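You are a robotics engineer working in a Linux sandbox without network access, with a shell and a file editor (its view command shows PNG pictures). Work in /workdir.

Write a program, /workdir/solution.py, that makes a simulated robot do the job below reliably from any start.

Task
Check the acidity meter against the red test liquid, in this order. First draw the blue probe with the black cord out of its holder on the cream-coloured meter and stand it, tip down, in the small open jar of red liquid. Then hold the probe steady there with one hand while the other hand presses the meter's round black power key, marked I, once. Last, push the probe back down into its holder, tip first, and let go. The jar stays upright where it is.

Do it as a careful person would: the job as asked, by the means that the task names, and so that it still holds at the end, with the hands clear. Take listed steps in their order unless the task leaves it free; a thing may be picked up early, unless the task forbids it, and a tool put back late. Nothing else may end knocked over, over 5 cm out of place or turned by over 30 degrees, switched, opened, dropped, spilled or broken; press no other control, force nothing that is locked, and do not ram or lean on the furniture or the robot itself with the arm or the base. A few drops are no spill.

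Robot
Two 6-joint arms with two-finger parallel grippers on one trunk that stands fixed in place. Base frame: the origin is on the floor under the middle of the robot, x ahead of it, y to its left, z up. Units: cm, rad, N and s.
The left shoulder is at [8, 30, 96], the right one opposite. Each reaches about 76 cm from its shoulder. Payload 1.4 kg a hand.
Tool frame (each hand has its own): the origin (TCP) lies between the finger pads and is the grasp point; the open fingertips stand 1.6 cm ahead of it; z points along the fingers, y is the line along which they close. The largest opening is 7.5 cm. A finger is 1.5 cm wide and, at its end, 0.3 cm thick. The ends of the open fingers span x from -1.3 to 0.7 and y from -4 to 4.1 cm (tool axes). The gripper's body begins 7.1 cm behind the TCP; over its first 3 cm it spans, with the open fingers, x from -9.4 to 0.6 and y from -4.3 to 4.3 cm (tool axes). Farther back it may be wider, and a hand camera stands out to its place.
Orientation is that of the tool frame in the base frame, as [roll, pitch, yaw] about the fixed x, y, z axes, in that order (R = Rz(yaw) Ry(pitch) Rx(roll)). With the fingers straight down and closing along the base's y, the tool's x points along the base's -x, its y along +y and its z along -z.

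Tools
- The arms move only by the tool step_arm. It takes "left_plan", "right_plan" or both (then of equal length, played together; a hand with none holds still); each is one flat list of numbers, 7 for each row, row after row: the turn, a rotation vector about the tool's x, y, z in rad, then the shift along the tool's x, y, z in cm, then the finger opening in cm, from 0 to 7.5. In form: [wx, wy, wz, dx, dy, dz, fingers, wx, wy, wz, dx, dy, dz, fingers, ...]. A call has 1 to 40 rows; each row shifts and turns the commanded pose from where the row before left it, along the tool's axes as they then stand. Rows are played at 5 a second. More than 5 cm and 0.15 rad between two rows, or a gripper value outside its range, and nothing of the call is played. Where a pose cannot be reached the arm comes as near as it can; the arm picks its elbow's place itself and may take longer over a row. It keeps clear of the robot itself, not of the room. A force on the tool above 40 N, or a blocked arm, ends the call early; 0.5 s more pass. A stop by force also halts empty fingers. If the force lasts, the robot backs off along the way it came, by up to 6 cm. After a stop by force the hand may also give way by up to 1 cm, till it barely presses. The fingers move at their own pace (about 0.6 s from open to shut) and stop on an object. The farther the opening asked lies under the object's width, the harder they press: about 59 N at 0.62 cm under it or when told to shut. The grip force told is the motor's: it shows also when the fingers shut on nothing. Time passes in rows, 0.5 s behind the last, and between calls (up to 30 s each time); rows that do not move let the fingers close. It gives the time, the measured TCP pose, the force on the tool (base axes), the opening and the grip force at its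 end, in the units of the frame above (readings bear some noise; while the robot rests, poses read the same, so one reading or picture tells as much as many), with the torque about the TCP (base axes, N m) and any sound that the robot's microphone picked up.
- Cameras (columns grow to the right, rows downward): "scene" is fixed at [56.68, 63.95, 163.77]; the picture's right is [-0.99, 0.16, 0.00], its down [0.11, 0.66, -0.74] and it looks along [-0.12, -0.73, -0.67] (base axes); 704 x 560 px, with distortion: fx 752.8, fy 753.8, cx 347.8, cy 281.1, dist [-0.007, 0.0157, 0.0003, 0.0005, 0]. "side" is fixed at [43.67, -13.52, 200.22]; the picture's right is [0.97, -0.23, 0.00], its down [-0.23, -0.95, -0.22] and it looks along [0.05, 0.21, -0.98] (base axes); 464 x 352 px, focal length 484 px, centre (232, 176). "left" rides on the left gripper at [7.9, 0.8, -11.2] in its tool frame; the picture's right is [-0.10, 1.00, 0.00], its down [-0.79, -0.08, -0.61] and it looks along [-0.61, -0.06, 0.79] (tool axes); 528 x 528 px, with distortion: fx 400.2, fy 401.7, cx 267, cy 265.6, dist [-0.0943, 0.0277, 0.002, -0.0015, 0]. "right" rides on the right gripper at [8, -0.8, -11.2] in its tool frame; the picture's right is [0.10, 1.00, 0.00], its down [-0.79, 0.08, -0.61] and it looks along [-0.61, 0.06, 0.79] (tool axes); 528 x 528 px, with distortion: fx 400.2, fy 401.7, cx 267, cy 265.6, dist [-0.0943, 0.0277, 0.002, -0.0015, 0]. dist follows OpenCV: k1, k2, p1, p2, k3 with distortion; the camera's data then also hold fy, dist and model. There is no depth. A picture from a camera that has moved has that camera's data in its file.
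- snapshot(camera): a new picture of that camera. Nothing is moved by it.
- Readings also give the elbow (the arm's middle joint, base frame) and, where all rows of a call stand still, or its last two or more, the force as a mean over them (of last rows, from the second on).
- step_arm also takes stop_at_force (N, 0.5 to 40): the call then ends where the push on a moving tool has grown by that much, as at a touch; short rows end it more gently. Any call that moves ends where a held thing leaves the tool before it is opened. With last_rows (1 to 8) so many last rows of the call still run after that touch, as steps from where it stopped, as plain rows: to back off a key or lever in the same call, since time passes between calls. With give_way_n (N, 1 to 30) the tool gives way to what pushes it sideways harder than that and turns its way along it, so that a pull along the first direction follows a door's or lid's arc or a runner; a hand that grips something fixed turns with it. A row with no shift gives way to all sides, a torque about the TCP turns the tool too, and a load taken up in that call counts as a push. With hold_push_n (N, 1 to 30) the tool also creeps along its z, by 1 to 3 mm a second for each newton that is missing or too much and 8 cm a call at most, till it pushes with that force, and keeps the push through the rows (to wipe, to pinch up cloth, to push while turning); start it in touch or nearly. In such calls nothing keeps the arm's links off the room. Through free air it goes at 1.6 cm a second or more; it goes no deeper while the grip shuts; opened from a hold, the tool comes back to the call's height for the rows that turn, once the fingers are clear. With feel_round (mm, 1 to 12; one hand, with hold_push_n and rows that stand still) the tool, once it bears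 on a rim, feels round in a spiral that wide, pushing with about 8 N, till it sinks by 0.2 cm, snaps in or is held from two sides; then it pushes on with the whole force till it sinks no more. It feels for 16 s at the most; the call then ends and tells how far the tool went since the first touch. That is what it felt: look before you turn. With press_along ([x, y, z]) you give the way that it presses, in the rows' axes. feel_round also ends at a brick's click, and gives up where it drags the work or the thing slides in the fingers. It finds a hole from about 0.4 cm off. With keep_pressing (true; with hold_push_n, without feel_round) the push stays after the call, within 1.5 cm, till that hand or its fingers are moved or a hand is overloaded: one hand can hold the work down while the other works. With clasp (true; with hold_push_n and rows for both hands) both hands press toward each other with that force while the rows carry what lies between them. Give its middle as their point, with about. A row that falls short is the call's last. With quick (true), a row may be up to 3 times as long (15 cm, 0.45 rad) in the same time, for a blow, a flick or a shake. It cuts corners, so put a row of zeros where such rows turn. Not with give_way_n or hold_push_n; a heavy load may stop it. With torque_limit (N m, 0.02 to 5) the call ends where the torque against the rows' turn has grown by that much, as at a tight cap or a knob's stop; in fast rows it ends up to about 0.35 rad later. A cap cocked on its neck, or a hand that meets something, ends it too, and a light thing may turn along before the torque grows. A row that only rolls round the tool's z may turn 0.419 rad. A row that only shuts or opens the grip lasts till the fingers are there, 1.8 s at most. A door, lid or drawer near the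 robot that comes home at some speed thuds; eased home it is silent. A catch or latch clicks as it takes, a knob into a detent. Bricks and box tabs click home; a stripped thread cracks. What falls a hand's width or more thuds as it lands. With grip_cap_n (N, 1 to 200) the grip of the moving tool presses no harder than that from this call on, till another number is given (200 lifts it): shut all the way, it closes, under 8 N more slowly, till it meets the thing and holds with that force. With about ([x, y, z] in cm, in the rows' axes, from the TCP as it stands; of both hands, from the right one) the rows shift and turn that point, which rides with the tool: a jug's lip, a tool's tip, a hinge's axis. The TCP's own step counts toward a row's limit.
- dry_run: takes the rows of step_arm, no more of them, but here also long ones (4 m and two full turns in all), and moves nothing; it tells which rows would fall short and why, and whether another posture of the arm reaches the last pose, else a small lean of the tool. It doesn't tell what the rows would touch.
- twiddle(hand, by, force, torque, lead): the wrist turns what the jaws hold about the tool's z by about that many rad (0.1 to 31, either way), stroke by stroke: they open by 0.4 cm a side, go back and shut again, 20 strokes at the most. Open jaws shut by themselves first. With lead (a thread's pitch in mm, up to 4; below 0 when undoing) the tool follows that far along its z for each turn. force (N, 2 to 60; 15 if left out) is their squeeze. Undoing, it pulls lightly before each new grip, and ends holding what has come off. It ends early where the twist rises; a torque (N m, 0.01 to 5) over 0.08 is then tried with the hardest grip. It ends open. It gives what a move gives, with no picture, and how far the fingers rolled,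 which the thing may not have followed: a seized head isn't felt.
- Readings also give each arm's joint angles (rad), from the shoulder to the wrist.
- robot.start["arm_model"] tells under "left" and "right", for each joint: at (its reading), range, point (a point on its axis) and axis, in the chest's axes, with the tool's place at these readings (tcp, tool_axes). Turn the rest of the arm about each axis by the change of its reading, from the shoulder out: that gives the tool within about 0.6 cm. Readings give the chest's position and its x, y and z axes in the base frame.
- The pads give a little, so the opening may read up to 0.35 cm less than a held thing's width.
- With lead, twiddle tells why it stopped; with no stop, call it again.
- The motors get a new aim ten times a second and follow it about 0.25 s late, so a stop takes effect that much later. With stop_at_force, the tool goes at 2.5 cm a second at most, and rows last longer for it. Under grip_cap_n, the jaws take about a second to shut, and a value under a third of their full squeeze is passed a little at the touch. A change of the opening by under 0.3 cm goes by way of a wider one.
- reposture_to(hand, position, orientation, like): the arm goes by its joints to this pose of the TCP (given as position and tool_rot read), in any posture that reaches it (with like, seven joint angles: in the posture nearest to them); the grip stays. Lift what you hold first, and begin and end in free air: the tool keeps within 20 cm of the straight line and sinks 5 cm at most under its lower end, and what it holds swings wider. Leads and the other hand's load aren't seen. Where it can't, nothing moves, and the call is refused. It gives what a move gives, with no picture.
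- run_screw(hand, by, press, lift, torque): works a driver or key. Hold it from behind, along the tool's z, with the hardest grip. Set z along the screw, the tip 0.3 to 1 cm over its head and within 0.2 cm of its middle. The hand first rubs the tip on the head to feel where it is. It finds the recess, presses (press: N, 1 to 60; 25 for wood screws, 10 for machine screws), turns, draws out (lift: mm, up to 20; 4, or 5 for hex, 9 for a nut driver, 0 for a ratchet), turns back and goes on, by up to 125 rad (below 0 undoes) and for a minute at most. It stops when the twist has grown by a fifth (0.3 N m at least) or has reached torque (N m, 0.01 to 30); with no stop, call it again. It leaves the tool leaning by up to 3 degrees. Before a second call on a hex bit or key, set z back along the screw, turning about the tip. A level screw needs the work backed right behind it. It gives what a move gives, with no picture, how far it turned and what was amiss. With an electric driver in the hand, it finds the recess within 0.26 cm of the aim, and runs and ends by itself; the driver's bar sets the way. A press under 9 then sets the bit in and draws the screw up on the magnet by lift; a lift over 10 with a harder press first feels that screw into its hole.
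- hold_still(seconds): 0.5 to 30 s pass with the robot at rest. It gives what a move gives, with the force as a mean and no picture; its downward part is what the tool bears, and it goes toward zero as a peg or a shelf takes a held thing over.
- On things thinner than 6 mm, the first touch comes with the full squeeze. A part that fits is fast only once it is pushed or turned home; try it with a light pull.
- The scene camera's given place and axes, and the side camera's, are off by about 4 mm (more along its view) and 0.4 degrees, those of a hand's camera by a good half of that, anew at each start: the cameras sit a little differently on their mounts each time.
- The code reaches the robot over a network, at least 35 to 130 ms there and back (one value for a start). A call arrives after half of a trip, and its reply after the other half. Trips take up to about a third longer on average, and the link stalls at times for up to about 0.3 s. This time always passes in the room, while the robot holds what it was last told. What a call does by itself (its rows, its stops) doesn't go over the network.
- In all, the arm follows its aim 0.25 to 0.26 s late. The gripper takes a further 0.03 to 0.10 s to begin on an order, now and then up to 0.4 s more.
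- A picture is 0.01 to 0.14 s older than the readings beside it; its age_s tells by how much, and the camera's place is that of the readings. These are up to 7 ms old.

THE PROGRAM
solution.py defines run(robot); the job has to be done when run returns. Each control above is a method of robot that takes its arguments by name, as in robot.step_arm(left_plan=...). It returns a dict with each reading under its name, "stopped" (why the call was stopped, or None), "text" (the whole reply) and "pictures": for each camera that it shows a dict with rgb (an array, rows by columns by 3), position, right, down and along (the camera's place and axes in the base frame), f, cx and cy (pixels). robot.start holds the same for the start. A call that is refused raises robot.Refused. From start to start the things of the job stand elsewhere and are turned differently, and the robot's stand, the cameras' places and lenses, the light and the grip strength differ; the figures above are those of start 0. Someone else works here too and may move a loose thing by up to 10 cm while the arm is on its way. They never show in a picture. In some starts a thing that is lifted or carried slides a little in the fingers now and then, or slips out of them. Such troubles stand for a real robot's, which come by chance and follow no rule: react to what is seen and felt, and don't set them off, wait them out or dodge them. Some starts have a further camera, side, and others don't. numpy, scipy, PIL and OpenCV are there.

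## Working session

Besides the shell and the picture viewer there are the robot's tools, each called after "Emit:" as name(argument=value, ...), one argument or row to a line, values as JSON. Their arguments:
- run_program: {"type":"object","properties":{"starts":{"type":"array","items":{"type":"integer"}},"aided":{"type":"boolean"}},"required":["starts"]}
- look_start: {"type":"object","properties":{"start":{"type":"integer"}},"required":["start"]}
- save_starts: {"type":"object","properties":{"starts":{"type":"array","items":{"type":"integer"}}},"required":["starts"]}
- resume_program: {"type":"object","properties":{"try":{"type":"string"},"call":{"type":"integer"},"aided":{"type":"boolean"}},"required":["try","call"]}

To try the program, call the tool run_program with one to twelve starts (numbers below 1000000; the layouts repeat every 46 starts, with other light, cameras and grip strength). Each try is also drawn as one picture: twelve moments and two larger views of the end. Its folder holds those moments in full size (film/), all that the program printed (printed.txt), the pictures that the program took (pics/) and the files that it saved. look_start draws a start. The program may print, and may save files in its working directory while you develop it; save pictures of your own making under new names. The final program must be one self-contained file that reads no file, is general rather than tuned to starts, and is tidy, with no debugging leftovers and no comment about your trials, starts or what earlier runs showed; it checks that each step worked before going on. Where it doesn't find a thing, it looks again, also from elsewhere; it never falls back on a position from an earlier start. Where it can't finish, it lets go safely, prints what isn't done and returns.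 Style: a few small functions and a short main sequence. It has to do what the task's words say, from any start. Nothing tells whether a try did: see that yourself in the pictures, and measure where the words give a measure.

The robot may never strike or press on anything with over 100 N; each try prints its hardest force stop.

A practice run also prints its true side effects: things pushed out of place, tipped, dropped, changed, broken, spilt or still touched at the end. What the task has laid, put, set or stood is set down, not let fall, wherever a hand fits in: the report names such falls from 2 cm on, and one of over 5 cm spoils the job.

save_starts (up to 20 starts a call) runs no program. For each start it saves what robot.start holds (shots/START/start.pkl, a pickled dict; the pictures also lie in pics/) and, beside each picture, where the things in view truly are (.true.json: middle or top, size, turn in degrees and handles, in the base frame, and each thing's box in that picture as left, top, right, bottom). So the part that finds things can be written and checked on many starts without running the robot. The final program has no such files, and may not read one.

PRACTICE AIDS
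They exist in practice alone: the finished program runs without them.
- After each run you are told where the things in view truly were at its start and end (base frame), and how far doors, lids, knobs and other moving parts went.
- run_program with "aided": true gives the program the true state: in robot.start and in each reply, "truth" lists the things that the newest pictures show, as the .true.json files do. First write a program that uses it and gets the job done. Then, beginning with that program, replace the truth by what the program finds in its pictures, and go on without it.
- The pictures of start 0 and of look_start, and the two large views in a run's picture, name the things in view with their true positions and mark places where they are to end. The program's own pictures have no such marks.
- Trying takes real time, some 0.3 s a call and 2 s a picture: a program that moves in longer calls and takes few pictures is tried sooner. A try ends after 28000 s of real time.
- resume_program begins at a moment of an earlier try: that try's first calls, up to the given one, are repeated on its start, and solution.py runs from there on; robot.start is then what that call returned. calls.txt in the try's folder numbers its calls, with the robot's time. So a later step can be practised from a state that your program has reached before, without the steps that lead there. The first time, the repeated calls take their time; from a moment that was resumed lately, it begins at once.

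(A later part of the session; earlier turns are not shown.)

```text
truly, parts that move: meter power key slides from 0 (shut) to 2 (open) mm: -0 at the start, -0 to 0.8 on the way, -0 at the end; supply power switch turns from -12 (shut) to 12 (open) degrees: -12 at the start, -12 to -12 on the way, -12 at the end; current knob turns from 0 (shut) to 270 (open) degrees: 0 at the start, 0 to 0 on the way, 0 at the end; output key slides from 0 (shut) to 2 (open) mm: -0 at the start, -0 to -0 on the way, -0 at the end; counter zero key slides from 0 (shut) to 2 (open) mm: -0 at the start, -0 to -0 on the way, -0 at the end; tube clamp lever turns from 0 (shut) to 70 (open) degrees: -0 at the start, -0 to -0 on the way, -0 at the end; calibration key slides from 0 (shut) to 2 (open) mm: -0 at the start, -0 to -0 on the way, -0 at the end; pump speed knob turns from 0 (shut) to 270 (open) degrees: 135 at the start, 135 to 135 on the way, 135 at the end

start 1304: the program ran to its end; ended at 380 s after 214 calls; force stops 0; side effects: none; picture: runs/041_start1304/film.png
truly, at the start (base frame, cm): meter probe middle [73.5, -7.4, 98.5], turned -90.0 degrees; red buffer jar middle [42.7, -8.9, 93.7], turned -56.0 degrees; meter power key middle [69.5, -12.5, 93.4], slid to -0.0 (shut 0.0, open 0.2); probe holder top [73.5, -7.4, 90.9], turned -90.0 degrees; yellow buffer jar middle [52.0, 35.0, 93.7], turned -90.0 degrees; red screw cap middle [47.0, 14.0, 90.7], turned -90.0 degrees; yellow screw cap middle [52.0, 35.0, 97.1], turned -90.0 degrees; sample jar middle [50.0, 45.0, 93.7], turned -90.0 degrees; white screw cap middle [50.0, 45.0, 97.1], turned -90.0 degrees; thumb nut middle [64.5, 25.0, 93.3], turned -90.0 degrees; supply power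 switch middle [64.8, -28.8, 93.5], turned to -12.0 degrees (shut -12.0, open 12.0); current knob middle [64.1, -38.0, 93.6], turned to 0.0 degrees (shut 0.0, open 270.0); output key middle [65.0, -32.4, 93.6], slid to -0.0 (shut 0.0, open 0.2); thumb nut middle [64.5, 17.0, 93.3], turned -90.0 degrees; counter zero key middle [65.0, -39.2, 98.3], slid to -0.0 (shut 0.0, open 0.2); bench scale tare button middle [66.1, 42.6, 91.9], slid to -0.0 (shut 0.0, open 0.2)
truly, at the end (base frame, cm): meter probe middle [73.6, -7.5, 98.5], turned -106.0 degrees; red buffer jar middle [42.8, -8.9, 93.7], turned -56.0 degrees; meter power key middle [69.5, -12.4, 93.4], slid to -0.0 (shut 0.0, open 0.2); probe holder top [73.5, -7.3, 90.9], turned -90.0 degrees; white screw cap middle [50.0, 45.0, 97.1], turned -90.0 degrees; tube clamp lever middle [42.4, -63.5, 101.0], turned to -0.0 degrees (shut 0.0, open 70.0); yellow screw cap middle [52.0, 35.0, 97.1], turned -90.0 degrees; sample jar middle [50.0, 45.0, 93.7], turned -90.0 degrees; pump direction switch middle [46.3, -64.5, 103.9], turned to 0.0 degrees (shut -25.0, open 25.0); yellow buffer jar middle [52.0, 35.0, 93.7], turned -90.0 degrees; pump inlet tube middle [41.5, -62.2, 93.3]; tube connector middle [39.7, -62.9, 90.7], turned -52.0 degrees; green test lead middle [58.6, -51.7, 109.5]; pump track shoe middle [43.4, -69.5, 99.5], slid to -0.0 (shut 0.0, open 0.6); green crocodile clip middle [48.8, -70.4, 118.7], turned -90.0 degrees; pump rotor middle [43.7, -69.4, 96.2], turned to 0.0 degrees (shut 0.0, open 360.0)
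truly, parts that move: meter power key slides from 0 (shut) to 2 (open) mm: -0 at the start, -0 to 0.7 on the way, -0 at the end; supply power switch turns from -12 (shut) to 12 (open) degrees: -12 at the start, -12 to -12 on the way, -12 at the end; current knob turns from 0 (shut) to 270 (open) degrees: 0 at the start, 0 to 0 on the way, 0 at the end; output key slides from 0 (shut) to 2 (open) mm: -0 at the start, -0 to -0 on the way, -0 at the end; counter zero key slides from 0 (shut) to 2 (open) mm: -0 at the start, -0 to -0 on the way, -0 at the end; bench scale tare button slides from 0 (shut) to 2 (open) mm: -0 at the start, -0 to -0 on the way, -0 at the end; tube clamp lever turns from 0 (shut) to 70 (open) degrees: -0 at the start, -0 to -0 on the way, -0 at the end; calibration key slides from 0 (shut) to 2 (open) mm: -0 at the start, -0 to -0 on the way, -0 at the end

start 1311: the program ran to its end; ended at 383 s after 213 calls; force stops 0; side effects: none; picture: runs/041_start1311/film.png
truly, at the start (base frame, cm): meter probe middle [73.5, -7.4, 98.5], turned -90.0 degrees; red buffer jar middle [44.2, 5.1, 93.7], turned -156.0 degrees; meter power key middle [69.5, -12.5, 93.4], slid to -0.0 (shut 0.0, open 0.2); probe holder top [73.5, -7.4, 90.9], turned -90.0 degrees; yellow buffer jar middle [52.0, 35.0, 93.7], turned -90.0 degrees; red screw cap middle [47.0, 14.0, 90.7], turned -90.0 degrees; yellow screw cap middle [52.0, 35.0, 97.1], turned -90.0 degrees; sample jar middle [50.0, 45.0, 93.7], turned -90.0 degrees; white screw cap middle [50.0, 45.0, 97.1], turned -90.0 degrees; supply power switch middle [64.8, -28.8, 93.5], turned to -12.0 degrees (shut -12.0, open 12.0); thumb nut middle [64.5, 25.0, 93.3], turned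 -90.0 degrees; current knob middle [64.1, -38.0, 93.6], turned to 0.0 degrees (shut 0.0, open 270.0); thumb nut middle [64.5, 17.0, 93.3], turned -90.0 degrees; tube clamp lever middle [42.4, -63.5, 101.0], turned to -0.0 degrees (shut 0.0, open 70.0); bench scale tare button middle [66.1, 42.6, 91.9], slid to -0.0 (shut 0.0, open 0.2); tube fitting middle [68.5, 26.0, 91.2], turned -90.0 degrees
truly, at the end (base frame, cm): meter probe middle [73.6, -7.5, 98.5], turned -110.0 degrees; red buffer jar middle [44.2, 5.1, 93.7], turned -155.0 degrees; meter power key middle [69.5, -12.5, 93.4], slid to -0.0 (shut 0.0, open 0.2); probe holder top [73.5, -7.4, 90.9], turned -90.0 degrees; white screw cap middle [50.0, 45.0, 97.1], turned -90.0 degrees; tube clamp lever middle [42.4, -63.5, 101.0], turned to -0.0 degrees (shut 0.0, open 70.0); yellow screw cap middle [52.0, 35.0, 97.1], turned -90.0 degrees; sample jar middle [50.0, 45.0, 93.7], turned -90.0 degrees; pump direction switch middle [46.3, -64.5, 103.9], turned to 0.0 degrees (shut -25.0, open 25.0); pump inlet tube middle [41.5, -62.2, 93.3]; yellow buffer jar middle [52.0, 35.0, 93.7], turned -90.0 degrees; tube connector middle [39.7, -62.9, 90.7], turned -52.0 degrees; green test lead middle [58.6, -51.7, 109.5]; pump track shoe middle [43.4, -69.5, 99.5], slid to -0.0 (shut 0.0, open 0.6); green crocodile clip middle [48.8, -70.4, 118.7], turned -90.0 degrees; pump rotor middle [43.7, -69.4, 96.2], turned to 0.0 degrees (shut 0.0, open 360.0)
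truly, parts that move: meter power key slides from 0 (shut) to 2 (open) mm: -0 at the start, -0 to 0.6 on the way, -0 at the end; supply power switch turns from -12 (shut) to 12 (open) degrees: -12 at the start, -12 to -12 on the way, -12 at the end; current knob turns from 0 (shut) to 270 (open) degrees: 0 at the start, 0 to 0 on the way, 0 at the end; tube clamp lever turns from 0 (shut) to 70 (open) degrees: -0 at the start, -0 to -0 on the way, -0 at the end; bench scale tare button slides from 0 (shut) to 2 (open) mm: -0 at the start, -0 to -0 on the way, -0 at the end; calibration key slides from 0 (shut) to 2 (open) mm: -0 at the start, -0 to -0 on the way, -0 at the end; pump speed knob turns from 0 (shut) to 270 (open) degrees: 135 at the start, 135 to 135 on the way, 135 at the end; dial turns from 0 (shut) to 355 (open) degrees: 0 at the start, 0 to 0 on the way, -0 at the end

start 1313: the program ran to its end; ended at 371 s after 210 calls; force stops 0; side effects: none; picture: runs/041_start1313/film.png
truly, at the start (base frame, cm): meter probe middle [73.5, -7.4, 98.5], turned -90.0 degrees; red buffer jar middle [51.3, -11.5, 93.7], turned -33.0 degrees; meter power key middle [69.5, -12.5, 93.4], slid to -0.0 (shut 0.0, open 0.2); probe holder top [73.5, -7.4, 90.9], turned -90.0 degrees; yellow buffer jar middle [52.0, 35.0, 93.7], turned -90.0 degrees; red screw cap middle [47.0, 14.0, 90.7], turned -90.0 degrees; yellow screw cap middle [52.0, 35.0, 97.1], turned -90.0 degrees; sample jar middle [50.0, 45.0, 93.7], turned -90.0 degrees; white screw cap middle [50.0, 45.0, 97.1], turned -90.0 degrees; supply power switch middle [64.8, -28.8, 93.5], turned to -12.0 degrees (shut -12.0, open 12.0); thumb nut middle [64.5, 25.0, 93.3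], turned -90.0 degrees; current knob middle [64.1, -38.0, 93.6], turned to 0.0 degrees (shut 0.0, open 270.0); output key middle [65.0, -32.4, 93.6], slid to -0.0 (shut 0.0, open 0.2); thumb nut middle [64.5, 17.0, 93.3], turned -90.0 degrees; bench scale tare button middle [66.1, 42.6, 91.9], slid to -0.0 (shut 0.0, open 0.2); salt-crusted titanium electrode middle [67.7, 33.8, 90.0], turned -98.0 degrees
truly, at the end (base frame, cm): meter probe middle [73.4, -7.4, 98.5], turned -106.0 degrees; red buffer jar middle [51.3, -11.5, 93.7], turned -33.0 degrees; meter power key middle [69.5, -12.5, 93.4], slid to -0.0 (shut 0.0, open 0.2); probe holder top [73.4, -7.3, 90.9], turned -90.0 degrees; white screw cap middle [50.0, 45.0, 97.1], turned -90.0 degrees; tube clamp lever middle [42.4, -63.5, 101.0], turned to -0.0 degrees (shut 0.0, open 70.0); yellow screw cap middle [52.0, 35.0, 97.1], turned -90.0 degrees; sample jar middle [50.0, 45.0, 93.7], turned -90.0 degrees; pump direction switch middle [46.3, -64.5, 103.9], turned to 0.0 degrees (shut -25.0, open 25.0); yellow buffer jar middle [52.0, 35.0, 93.7], turned -90.0 degrees; pump inlet tube middle [41.5, -62.2, 93.3]; tube connector middle [39.7, -62.9, 90.7], turned -52.0 degrees; green test lead middle [58.6, -51.7, 109.5]; pump track shoe middle [43.4, -69.5, 99.5], slid to -0.0 (shut 0.0, open 0.6); green crocodile clip middle [48.8, -70.4, 118.7], turned -90.0 degrees; pump rotor middle [43.7, -69.4, 96.2], turned to 0.0 degrees (shut 0.0, open 360.0)
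truly, parts that move: meter power key slides from 0 (shut) to 2 (open) mm: -0 at the start, -0 to 0.6 on the way, -0 at the end; supply power switch turns from -12 (shut) to 12 (open) degrees: -12 at the start, -12 to -12 on the way, -12 at the end; current knob turns from 0 (shut) to 270 (open) degrees: 0 at the start, 0 to 0 on the way, 0 at the end; output key slides from 0 (shut) to 2 (open) mm: -0 at the start, -0 to -0 on the way, -0 at the end; bench scale tare button slides from 0 (shut) to 2 (open) mm: -0 at the start, -0 to -0 on the way, -0 at the end; calibration key slides from 0 (shut) to 2 (open) mm: -0 at the start, -0 to -0 on the way, -0 at the end; dial turns from 0 (shut) to 355 (open) degrees: 0 at the start, 0 to 0 on the way, 0 at the end; counter zero key slides from 0 (shut) to 2 (open) mm: -0 at the start, -0 to -0 on the way, -0 at the end

start 1315: the program ran to its end; ended at 578 s after 304 calls; force stops 0; side effects: none; picture: runs/041_start1315/film.png
truly, at the start (base frame, cm): meter probe middle [78.5, -2.4, 98.5], turned -90.0 degrees; red buffer jar middle [44.6, 12.9, 93.7], turned -92.0 degrees; meter power key middle [74.5, -7.5, 93.4], slid to -0.0 (shut 0.0, open 0.2); probe holder top [78.5, -2.4, 90.9], turned -90.0 degrees; red screw cap middle [52.0, 19.0, 90.7], turned -90.0 degrees; yellow buffer jar middle [57.0, 40.0, 93.7], turned -90.0 degrees; yellow screw cap middle [57.0, 40.0, 97.1], turned -90.0 degrees; pump inlet tube middle [46.5, -57.2, 93.3]; sample jar middle [55.0, 50.0, 93.7], turned -90.0 degrees; white screw cap middle [55.0, 50.0, 97.1], turned -90.0 degrees; tube clamp lever middle [47.4, -58.5, 101.0], turned to -0.0 degrees (shut 0.0, open 70.0); current knob middle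 [69.1, -33.0, 93.6], turned to 0.0 degrees (shut 0.0, open 270.0); pump direction switch middle [51.3, -59.5, 103.9], turned to 0.0 degrees (shut -25.0, open 25.0); thumb nut middle [69.5, 30.0, 93.3], turned -90.0 degrees; output key middle [70.0, -27.4, 93.6], slid to -0.0 (shut 0.0, open 0.2); thumb nut middle [69.5, 22.0, 93.3], turned -90.0 degrees
truly, at the end (base frame, cm): meter probe middle [78.2, -2.4, 98.5], turned -116.0 degrees; red buffer jar middle [44.5, 12.8, 93.7], turned -89.0 degrees; meter power key middle [74.4, -7.7, 93.4], slid to -0.0 (shut 0.0, open 0.2); probe holder top [78.1, -2.3, 90.9], turned -86.0 degrees; tube clamp lever middle [47.4, -58.5, 101.0], turned to -0.0 degrees (shut 0.0, open 70.0); pump direction switch middle [51.3, -59.5, 103.9], turned to 0.0 degrees (shut -25.0, open 25.0); pump inlet tube middle [46.5, -57.2, 93.3]; tube connector middle [44.7, -57.9, 90.7], turned -52.0 degrees; white screw cap middle [55.0, 50.0, 97.1], turned -90.0 degrees; pump track shoe middle [48.4, -64.5, 99.5], slid to -0.0 (shut 0.0, open 0.6); yellow screw cap middle [57.0, 40.0, 97.1], turned -90.0 degrees; pump rotor middle [48.7, -64.4, 96.2], turned to 0.0 degrees (shut 0.0, open 360.0); sample jar middle [55.0, 50.0, 93.7], turned -90.0 degrees; flow cell middle [50.1, -69.7, 114.3], turned -90.0 degrees; yellow buffer jar middle [57.0, 40.0, 93.7], turned -90.0 degrees; green test lead middle [63.6, -46.7, 109.5]
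truly, parts that move: meter power key slides from 0 (shut) to 2 (open) mm: -0 at the start, -0 to 0.7 on the way, -0 at the end; tube clamp lever turns from 0 (shut) to 70 (open) degrees: -0 at the start, -0 to -0 on the way, -0 at the end; current knob turns from 0 (shut) to 270 (open) degrees: 0 at the start, 0 to 0 on the way, 0 at the end; pump direction switch turns from -25 (shut) to 25 (open) degrees: 0 at the start, 0 to 0 on the way, 0 at the end; output key slides from 0 (shut) to 2 (open) mm: -0 at the start, -0 to -0 on the way, -0 at the end; supply power switch turns from -12 (shut) to 12 (open) degrees: -12 at the start, -12 to -12 on the way, -12 at the end; counter zero key slides from 0 (shut) to 2 (open) mm: -0 at the start, -0 to -0 on the way, -0 at the end; calibration key slides from 0 (shut) to 2 (open) mm: -0 at the start, -0 to -0 on the way, -0 at the end

start 1317: the program ran to its end; ended at 378 s after 215 calls; force stops 0; side effects: none; picture: runs/041_start1317/film.png
truly, at the start (base frame, cm): meter probe middle [73.5, -7.4, 98.5], turned -90.0 degrees; red buffer jar middle [40.7, -6.4, 93.7], turned -129.0 degrees; meter power key middle [69.5, -12.5, 93.4], slid to -0.0 (shut 0.0, open 0.2); probe holder top [73.5, -7.4, 90.9], turned -90.0 degrees; yellow buffer jar middle [52.0, 35.0, 93.7], turned -90.0 degrees; red screw cap middle [47.0, 14.0, 90.7], turned -90.0 degrees; yellow screw cap middle [52.0, 35.0, 97.1], turned -90.0 degrees; sample jar middle [50.0, 45.0, 93.7], turned -90.0 degrees; white screw cap middle [50.0, 45.0, 97.1], turned -90.0 degrees; thumb nut middle [64.5, 25.0, 93.3], turned -90.0 degrees; supply power switch middle [64.8, -28.8, 93.5], turned to -12.0 degrees (shut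 -12.0, open 12.0); current knob middle [64.1, -38.0, 93.6], turned to 0.0 degrees (shut 0.0, open 270.0); output key middle [65.0, -32.4, 93.6], slid to -0.0 (shut 0.0, open 0.2); thumb nut middle [64.5, 17.0, 93.3], turned -90.0 degrees; bench scale tare button middle [66.1, 42.6, 91.9], slid to -0.0 (shut 0.0, open 0.2); salt-crusted titanium electrode middle [67.7, 33.8, 90.0], turned -98.0 degrees
truly, at the end (base frame, cm): meter probe middle [73.5, -7.6, 98.5], turned -108.0 degrees; red buffer jar middle [40.7, -6.5, 93.7], turned -128.0 degrees; meter power key middle [69.5, -12.5, 93.4], slid to -0.0 (shut 0.0, open 0.2); probe holder top [73.4, -7.4, 90.9], turned -89.0 degrees; white screw cap middle [50.0, 45.0, 97.1], turned -90.0 degrees; tube clamp lever middle [42.4, -63.5, 101.0], turned to -0.0 degrees (shut 0.0, open 70.0); yellow screw cap middle [52.0, 35.0, 97.1], turned -90.0 degrees; sample jar middle [50.0, 45.0, 93.7], turned -90.0 degrees; pump direction switch middle [46.3, -64.5, 103.9], turned to 0.0 degrees (shut -25.0, open 25.0); pump inlet tube middle [41.5, -62.2, 93.3]; yellow buffer jar middle [52.0, 35.0, 93.7], turned -90.0 degrees; tube connector middle [39.7, -62.9, 90.7], turned -52.0 degrees; green test lead middle [58.6, -51.7, 109.5]; pump track shoe middle [43.4, -69.5, 99.5], slid to -0.0 (shut 0.0, open 0.6); green crocodile clip middle [48.8, -70.4, 118.7], turned -90.0 degrees; pump rotor middle [43.7, -69.4, 96.2], turned to 0.0 degrees (shut 0.0, open 360.0)
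truly, parts that move: meter power key slides from 0 (shut) to 2 (open) mm: -0 at the start, -0 to 0.7 on the way, -0 at the end; supply power switch turns from -12 (shut) to 12 (open) degrees: -12 at the start, -12 to -12 on the way, -12 at the end; current knob turns from 0 (shut) to 270 (open) degrees: 0 at the start, 0 to 0 on the way, 0 at the end; output key slides from 0 (shut) to 2 (open) mm: -0 at the start, -0 to -0 on the way, -0 at the end; bench scale tare button slides from 0 (shut) to 2 (open) mm: -0 at the start, -0 to -0 on the way, -0 at the end; calibration key slides from 0 (shut) to 2 (open) mm: -0 at the start, -0 to -0 on the way, -0 at the end; dial turns from 0 (shut) to 355 (open) degrees: 0 at the start, 0 to 0 on the way, 0 at the end; counter zero key slides from 0 (shut) to 2 (open) mm: -0 at the start, -0 to -0 on the way, -0 at the end
```

View /workdir/runs/041_start1293/film.png

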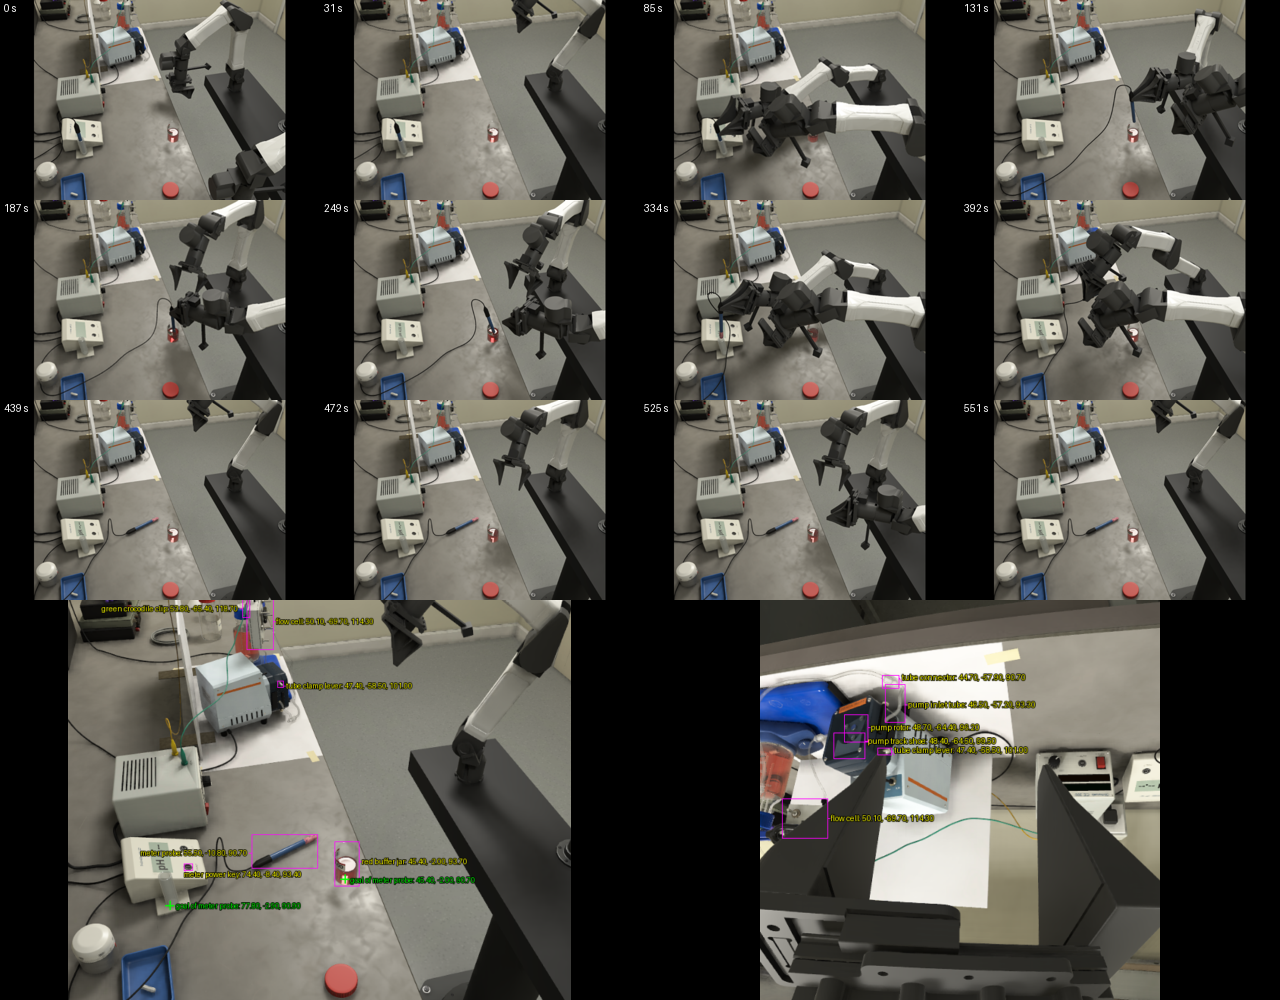

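```bash
cd /workdir; ls runs/041_start1293/pics/*.png | tr '\n' ' ' | sed 's#runs/041_start1293/pics/##g; s#.png##g'; echo; sed -n '150,320p' runs/041_start1293/calls.txt | awk '{printf "%s:%s:%s ", $1,$2,substr($4,1,4)}'; echo; cat src/z_debug.py
```

```text
000_left 000_right 000_scene 000_side 001_scene 002_side 003_scene 004_side 011_left 012_scene 013_side 015_left 016_scene 017_side 022_right 023_scene 024_side 026_right 027_scene 028_side 033_left 034_scene 035_side 040_right 041_left 042_scene 043_side 054_right 055_left 056_scene 057_side 065_right 066_left 067_scene 068_side 074_right 075_left 076_scene 077_side 081_right 082_left 083_scene 084_side 087_right 088_left 089_scene 090_side 094_right 095_scene 096_side 099_left 100_right 101_scene 102_side 109_left 110_right 111_scene 112_side 116_right 117_scene 118_side 122_right 124_right 126_right 129_right 131_right 133_right 135_right 137_right 139_right 141_right 146_right 147_scene 148_side 155_left 156_right 157_scene 158_side 161_left 162_scene 163_side 166_right 167_left 168_scene 169_side 176_right 177_left 178_scene 179_side 182_right 183_left 184_scene 185_side 191_right 192_left 193_scene 194_side 203_right 204_left 205_scene 206_side 215_right 216_left 217_scene 218_side 225_right 226_left 227_scene 228_side 246_right 247_left 248_scene 249_side 270_right 271_left 272_scene 273_side 276_scene 277_side 278_scene 279_side 281_right 282_scene 283_side 286_left 287_scene 288_side 291_right 292_scene 293_side 297_right 298_scene 299_side 303_left 304_right 305_scene 306_side 311_left 312_right 313_scene 314_side 316_left 317_right 318_scene 319_side 324_left 325_right 326_scene 327_side 329_left 330_right 331_scene 332_side 336_scene 337_side 339_right 340_scene 341_side 343_scene 344_side 
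150:287.1:step 151:288.5:step 152:288.5:snap 153:288.6:snap 154:288.7:snap 155:288.8:snap 156:294.9:step 157:296.7:step 158:296.7:snap 159:296.8:snap 160:296.9:snap 161:297.0:snap 162:302.5:step 163:312.4:step 164:313.9:step 165:320.2:step 166:320.3:snap 167:320.4:snap 168:320.4:snap 169:320.5:snap 170:322.8:step 171:324.4:step 172:325.9:step 173:327.5:step 174:329.1:step 175:330.6:step 176:332.0:step 177:333.4:step 178:333.4:snap 179:333.5:snap 180:333.6:snap 181:333.7:snap 182:336.2:step 183:337.7:step 184:339.3:step 185:340.9:step 186:342.4:step 187:343.8:step 188:345.2:step 189:346.6:step 190:346.6:snap 191:346.7:snap 192:346.8:snap 193:346.9:snap 194:349.3:step 195:350.9:step 196:352.5:step 197:354.1:step 198:355.6:step 199:357.0:step 200:357.1:snap 201:357.1:snap 202:357.2:snap 203:357.3:snap 204:359.8:step 205:361.6:step 206:363.4:step 207:365.1:step 208:366.7:step 209:368.1:step 210:369.5:step 211:370.8:step 212:375.5:step 213:377.3:step 214:382.9:step 215:384.2:step 216:386.6:step 217:388.5:step 218:390.3:step 219:391.9:step 220:391.9:snap 221:392.0:snap 222:392.1:snap 223:392.2:snap 224:398.8:step 225:400.8:step 226:402.3:step 227:403.9:step 228:405.5:step 229:407.0:step 230:408.6:step 231:410.2:step 232:411.8:step 233:413.3:step 234:415.1:step 235:416.7:step 236:418.2:step 237:419.8:step 238:421.4:step 239:422.9:step 240:424.5:step 241:426.5:step 242:430.7:step 243:431.0:snap 244:431.1:snap 245:431.2:snap 246:431.2:snap 247:437.0:step 248:438.7:step 249:438.8:snap 250:438.9:snap 251:439.2:snap 252:439.3:snap 253:442.9:step 254:443.0:snap 255:443.1:snap 256:443.1:snap 257:446.9:step 258:450.7:step 259:450.8:snap 260:450.9:snap 261:450.9:snap 262:454.7:step 263:459.5:step 264:459.6:snap 265:459.7:snap 266:459.8:snap 267:464.6:step 268:469.6:step 269:471.6:step 270:471.6:snap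 271:471.7:snap 272:471.8:snap 273:474.8:step 274:483.5:step 275:484.7:step 276:484.7:snap 277:484.8:snap 278:484.9:snap 279:485.0:snap 280:490.8:step 281:494.0:step 282:496.1:step 283:501.0:step 284:501.1:snap 285:501.1:snap 286:501.2:snap 287:501.3:snap 288:503.5:step 289:503.6:snap 290:503.7:snap 291:503.8:snap 292:503.9:snap 293:509.9:step 294:513.1:step 295:515.1:step 296:520.0:step 297:520.1:snap 298:520.2:snap 299:520.2:snap 300:520.4:snap 301:524.8:step 302:524.9:snap 303:524.9:snap 304:525.0:snap 305:525.1:snap 306:530.5:step 307:539.8:step 308:540.8:step 309:540.8:snap 310:540.9:snap 311:545.9:step 312:546.0:snap 313:546.0:snap 314:546.1:snap 315:551.1:step 316:551.2:snap 317:551.3:snap 

# ================================================================ practice logging
import pickle, time, traceback, functools
NOSIDE = 2
np.set_printoptions(precision=2, suppress=True, linewidth=200)
_log = open('log.txt', 'w'); _S = dict(depth=0, truth={}, O=None, cell=None, t=0, n=0, fits=[])
def LOG(*a): print(f"{_S['n']:3d} {_S['t']:5.0f}", '  ' * _S['depth'], *a, file=_log, flush=True)
class Proxy:
    def __init__(s, r):
        s.r = r; s.start = dict(r.start); s.note(r.start)
        if round(100 * r.start['left_position'][0]) % NOSIDE == 0: s.start['pictures'] = {k: v for k, v in r.start['pictures'].items() if k != 'side'}; print('no side')
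    def note(s, rep):
        _S['t'] = rep.get('time_s', _S['t'])
        for t in rep.get('truth') or []:
            _S['truth'][t['name']] = t
            if _S['O'] is None and t['name'] == 'meter probe': _S['O'] = np.array(t['centre']) * (1, 1, 0) + (0, 0, 90)
        for l in rep.get('text', '').split('\n'):
            if any(w in l.lower() for w in ('sound', 'click', 'thud', 'beep', 'reach', 'stop', 'left the', 'slip', 'clear of')) and 'so far' not in l: LOG('TEXT', l[:300])
    def __getattr__(s, k):
        if k == 'Refused': return s.r.Refused
        def f(*a, **kw):
            _S['n'] += 1; rep = getattr(s.r, k)(*a, **kw); s.note(rep)
            if k == 'snapshot':
                _S['k'] = _S.get('k', -1) + 1; rep['pictures'][kw['camera']]['tag'] = _S['k']
            for h in ('left', 'right'):
                if rep.get(h + '_joint angles', [1] * 7)[3] < 0.3: LOG('ELBOW', h, rep[h + '_joint angles'][3])
            return rep
        return f
def _rel(p): return p - _S['m0'] if 'm0' in _S else p
def _true(n):
    t = _S['truth'].get(n)
    return '' if t is None or _S['O'] is None else f"TRUE {np.array(t['centre']) - _S['O']} tilt {t.get('tilt')}"
def _wrap(owner, name, after=None, show=True):
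    f = owner[name] if isinstance(owner, dict) else getattr(owner, name)
    @functools.wraps(f)
    def g(*a, **kw):
        if show: LOG(name, *[x.name for x in a if isinstance(x, Arm)])
        _S['depth'] += show
        try: r = f(*a, **kw)
        except Exception as e:
            if not getattr(e, 'told', 0):
                if not isinstance(e, Trouble): LOG('CRASH', traceback.format_exc()); print('CRASH', repr(e)[:100])
                LOG('TROUBLE', name, e, _S.get('jshare') if name == 'find_jar' else ''); e.told = 1
            raise
        finally: _S['depth'] -= show
        if after: after(r, *a, **kw)
        return r
    owner.__setitem__(name, g) if isinstance(owner, dict) else setattr(owner, name, g)
def _located(r, views, shape, *a, **kw):
    if shape is PROBE and 'm0' in _S and r[1].max() > 0.12: LOG('probe', _rel(apply(r[0], 7.5 * Z)), 'tip', _rel(r[0][:3, 3]), 'tilt', round(np.degrees(np.arccos(min(1, r[0][2, 2]))), 1), r[1], _true('meter probe'))
    if shape is FINGERS: LOG('fingers', r[1])
    _S['share'] = r[1]
    if shape is JAR: _S['jshare'] = r[1]
def _yp(t): return np.degrees(Rotation.from_matrix(t[:3, :3]).as_euler('ZYZ')).round() - (0, 90, 0)
def _cal(r, arm, cam, marks):
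    LOG('calib', arm.name, _S['share'], 'before', _S['pre'], np.degrees(arm.bias[:6]).round(1), arm.bias[6:])
_c0 = Arm.calibrate
def _c1(arm, cam, marks):
    _S['pre'] = apply(arm.tool() @ arm.mount @ np.linalg.inv(cam), marks.mean(0)) - marks.mean(0); _c0(arm, cam, marks)
Arm.calibrate = _c1
def _state(arm): return (_rel(arm.tool()[:3, 3] if arm.held is None else apply(arm.tool(), arm.held[:3, 3])), _yp(arm.tool()), 'el', round(arm.exact[2], 2), 'lag', np.degrees(arm.aim - arm.q).round(1), 'gap', arm.gap)
def _played(r, arm, path, *a, **kw): LOG('  follow', arm.name[0], *_state(arm), 'err', (arm.tool() - arm.tool(path[-1]))[:3, 3])
def _steered(r, arm, joints, *a, **kw): LOG('   steer', arm.name[0], joints, *_state(arm))
def _fm(r, c, views, reach):
    if views and (reach > 1 or not r): LOG('meter?', reach, r, _S['share'])
    d = c.meter[:3, 3] - _S.setdefault('m0', c.meter[:3, 3].copy())
    if np.linalg.norm(d - _S.get('md', 0)) > 0.08: LOG('METER', d, round(float(np.degrees(np.arctan2(c.meter[1, 0], c.meter[0, 0]))), 1)); _S['md'] = d
_G = globals()
_v0 = View.__init__
def _v1(v, picture, doubt): _v0(v, picture, doubt); v.tag = picture.get('tag')
View.__init__ = _v1
_sp0 = see_probe
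def see_probe(views, guess, spread, pivot):
    _S['fits'].append(dict(n=_S['n'], views=[{k: x for k, x in vars(v).items() if k != 'tones'} for v in views], guess=guess, spread=spread, pivot=pivot, truth=_S['truth'].get('meter probe'), O=_S['O'], m0=_S.get('m0'), meter=_S['cell'].meter, jar=_S['cell'].jar))
    pickle.dump(_S['fits'], open('fits.pkl', 'wb'))
    return _sp0(views, guess, spread, pivot)
for _n in ('survey choose_carrier take let_go lift_out stand_in_jar stand_in_holder settle_in_jar hold_in_jar press_key put_back line_up carry enter_holder press hover pick_up clear_hands fetch measure').split():
    if _n in _G: _wrap(_G, _n)
_wrap(_G, 'see_held', lambda r, c, arm, *a: LOG('held', (np.linalg.inv(r) @ arm.tool())[:3, 3], 'pitch', round(np.degrees(np.arcsin(-(np.linalg.inv(r) @ arm.tool())[2, 2]))), 'gap', arm.gap), False)
_wrap(_G, 'is_on', lambda r, *a: LOG('ink', int(r), 'key', round(100 * _S['truth'].get('meter power key', {}).get('now', 0))), False)
_wrap(_G, 'refine', _located, False)
_wrap(_G, 'find_jar', lambda r, *a: LOG('jar? ', _rel(r[0][:3, 3])[:2], r[1], _true('red buffer jar')), False)
_wrap(Cell, 'follow_jar', lambda r, c, *a: LOG('jar', _rel(c.jar[:3, 3])[:2], _S.get('jshare'), r, _true('red buffer jar')), False)
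_wrap(Cell, '__init__', lambda r, c, *a: _S.update(cell=c), False)
_wrap(Cell, 'choose', lambda r, c, arm, *a, **k: LOG('  choose', arm.name[0], r[1], 'cost', round(r[2], 1), 'gap', c.clearance(arm, arm.joints(r[0])[0], False).min().round(1), 'spare', arm.joints(r[0])[1].min().round(1)), False)
_wrap(Cell, 'watch'); _wrap(Arm, 'calibrate', _cal, False); _wrap(Arm, 'follow', _played, False); _wrap(Arm, 'steer', _steered, False); _wrap(Cell, 'follow_meter', _fm, False)
_wrap(Arm, 'fingers', lambda r, arm, o: LOG('  gap', arm.name[0], arm.gap), False)
_wrap(_G, 'clear_hands', lambda r, *a: print('cleared', _S['n'], end=' '), False)
_run = run
def run(robot):
    try: _run(Proxy(robot))
    except Exception as e:
        LOG(traceback.format_exc()); print('EXC', repr(e)[:200])
```

```bash
cd /workdir && cat > strip.py <<'EOF'
"""strip.py RUNDIR out.png scale name..."""
import sys, cv2, numpy as np
d,out,cols=sys.argv[1],sys.argv[2],int(sys.argv[3]); t=[]
for n in sys.argv[4:]:
    im=cv2.imread(f'runs/{d}/pics/{n}.png'); h,w=im.shape[:2]; s=480/max(h,w)
    im=cv2.resize(im,None,fx=s,fy=s,interpolation=cv2.INTER_AREA); c=np.zeros((480,480,3),'u1'); c[:im.shape[0],:im.shape[1]]=im[:480,:480]
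    cv2.putText(c,n,(4,18),0,0.6,(0,255,255),2); t.append(c)
while len(t)%cols: t.append(t[0]*0)
cv2.imwrite(out,np.vstack([np.hstack(t[i:i+cols]) for i in range(0,len(t),cols)]))
EOF
python strip.py 041_start1293 o.png 4 192_left 204_left 216_left 226_left 193_scene 205_scene 217_scene 227_scene 247_left 248_scene 271_left 272_scene
```

```text
(no output)
```

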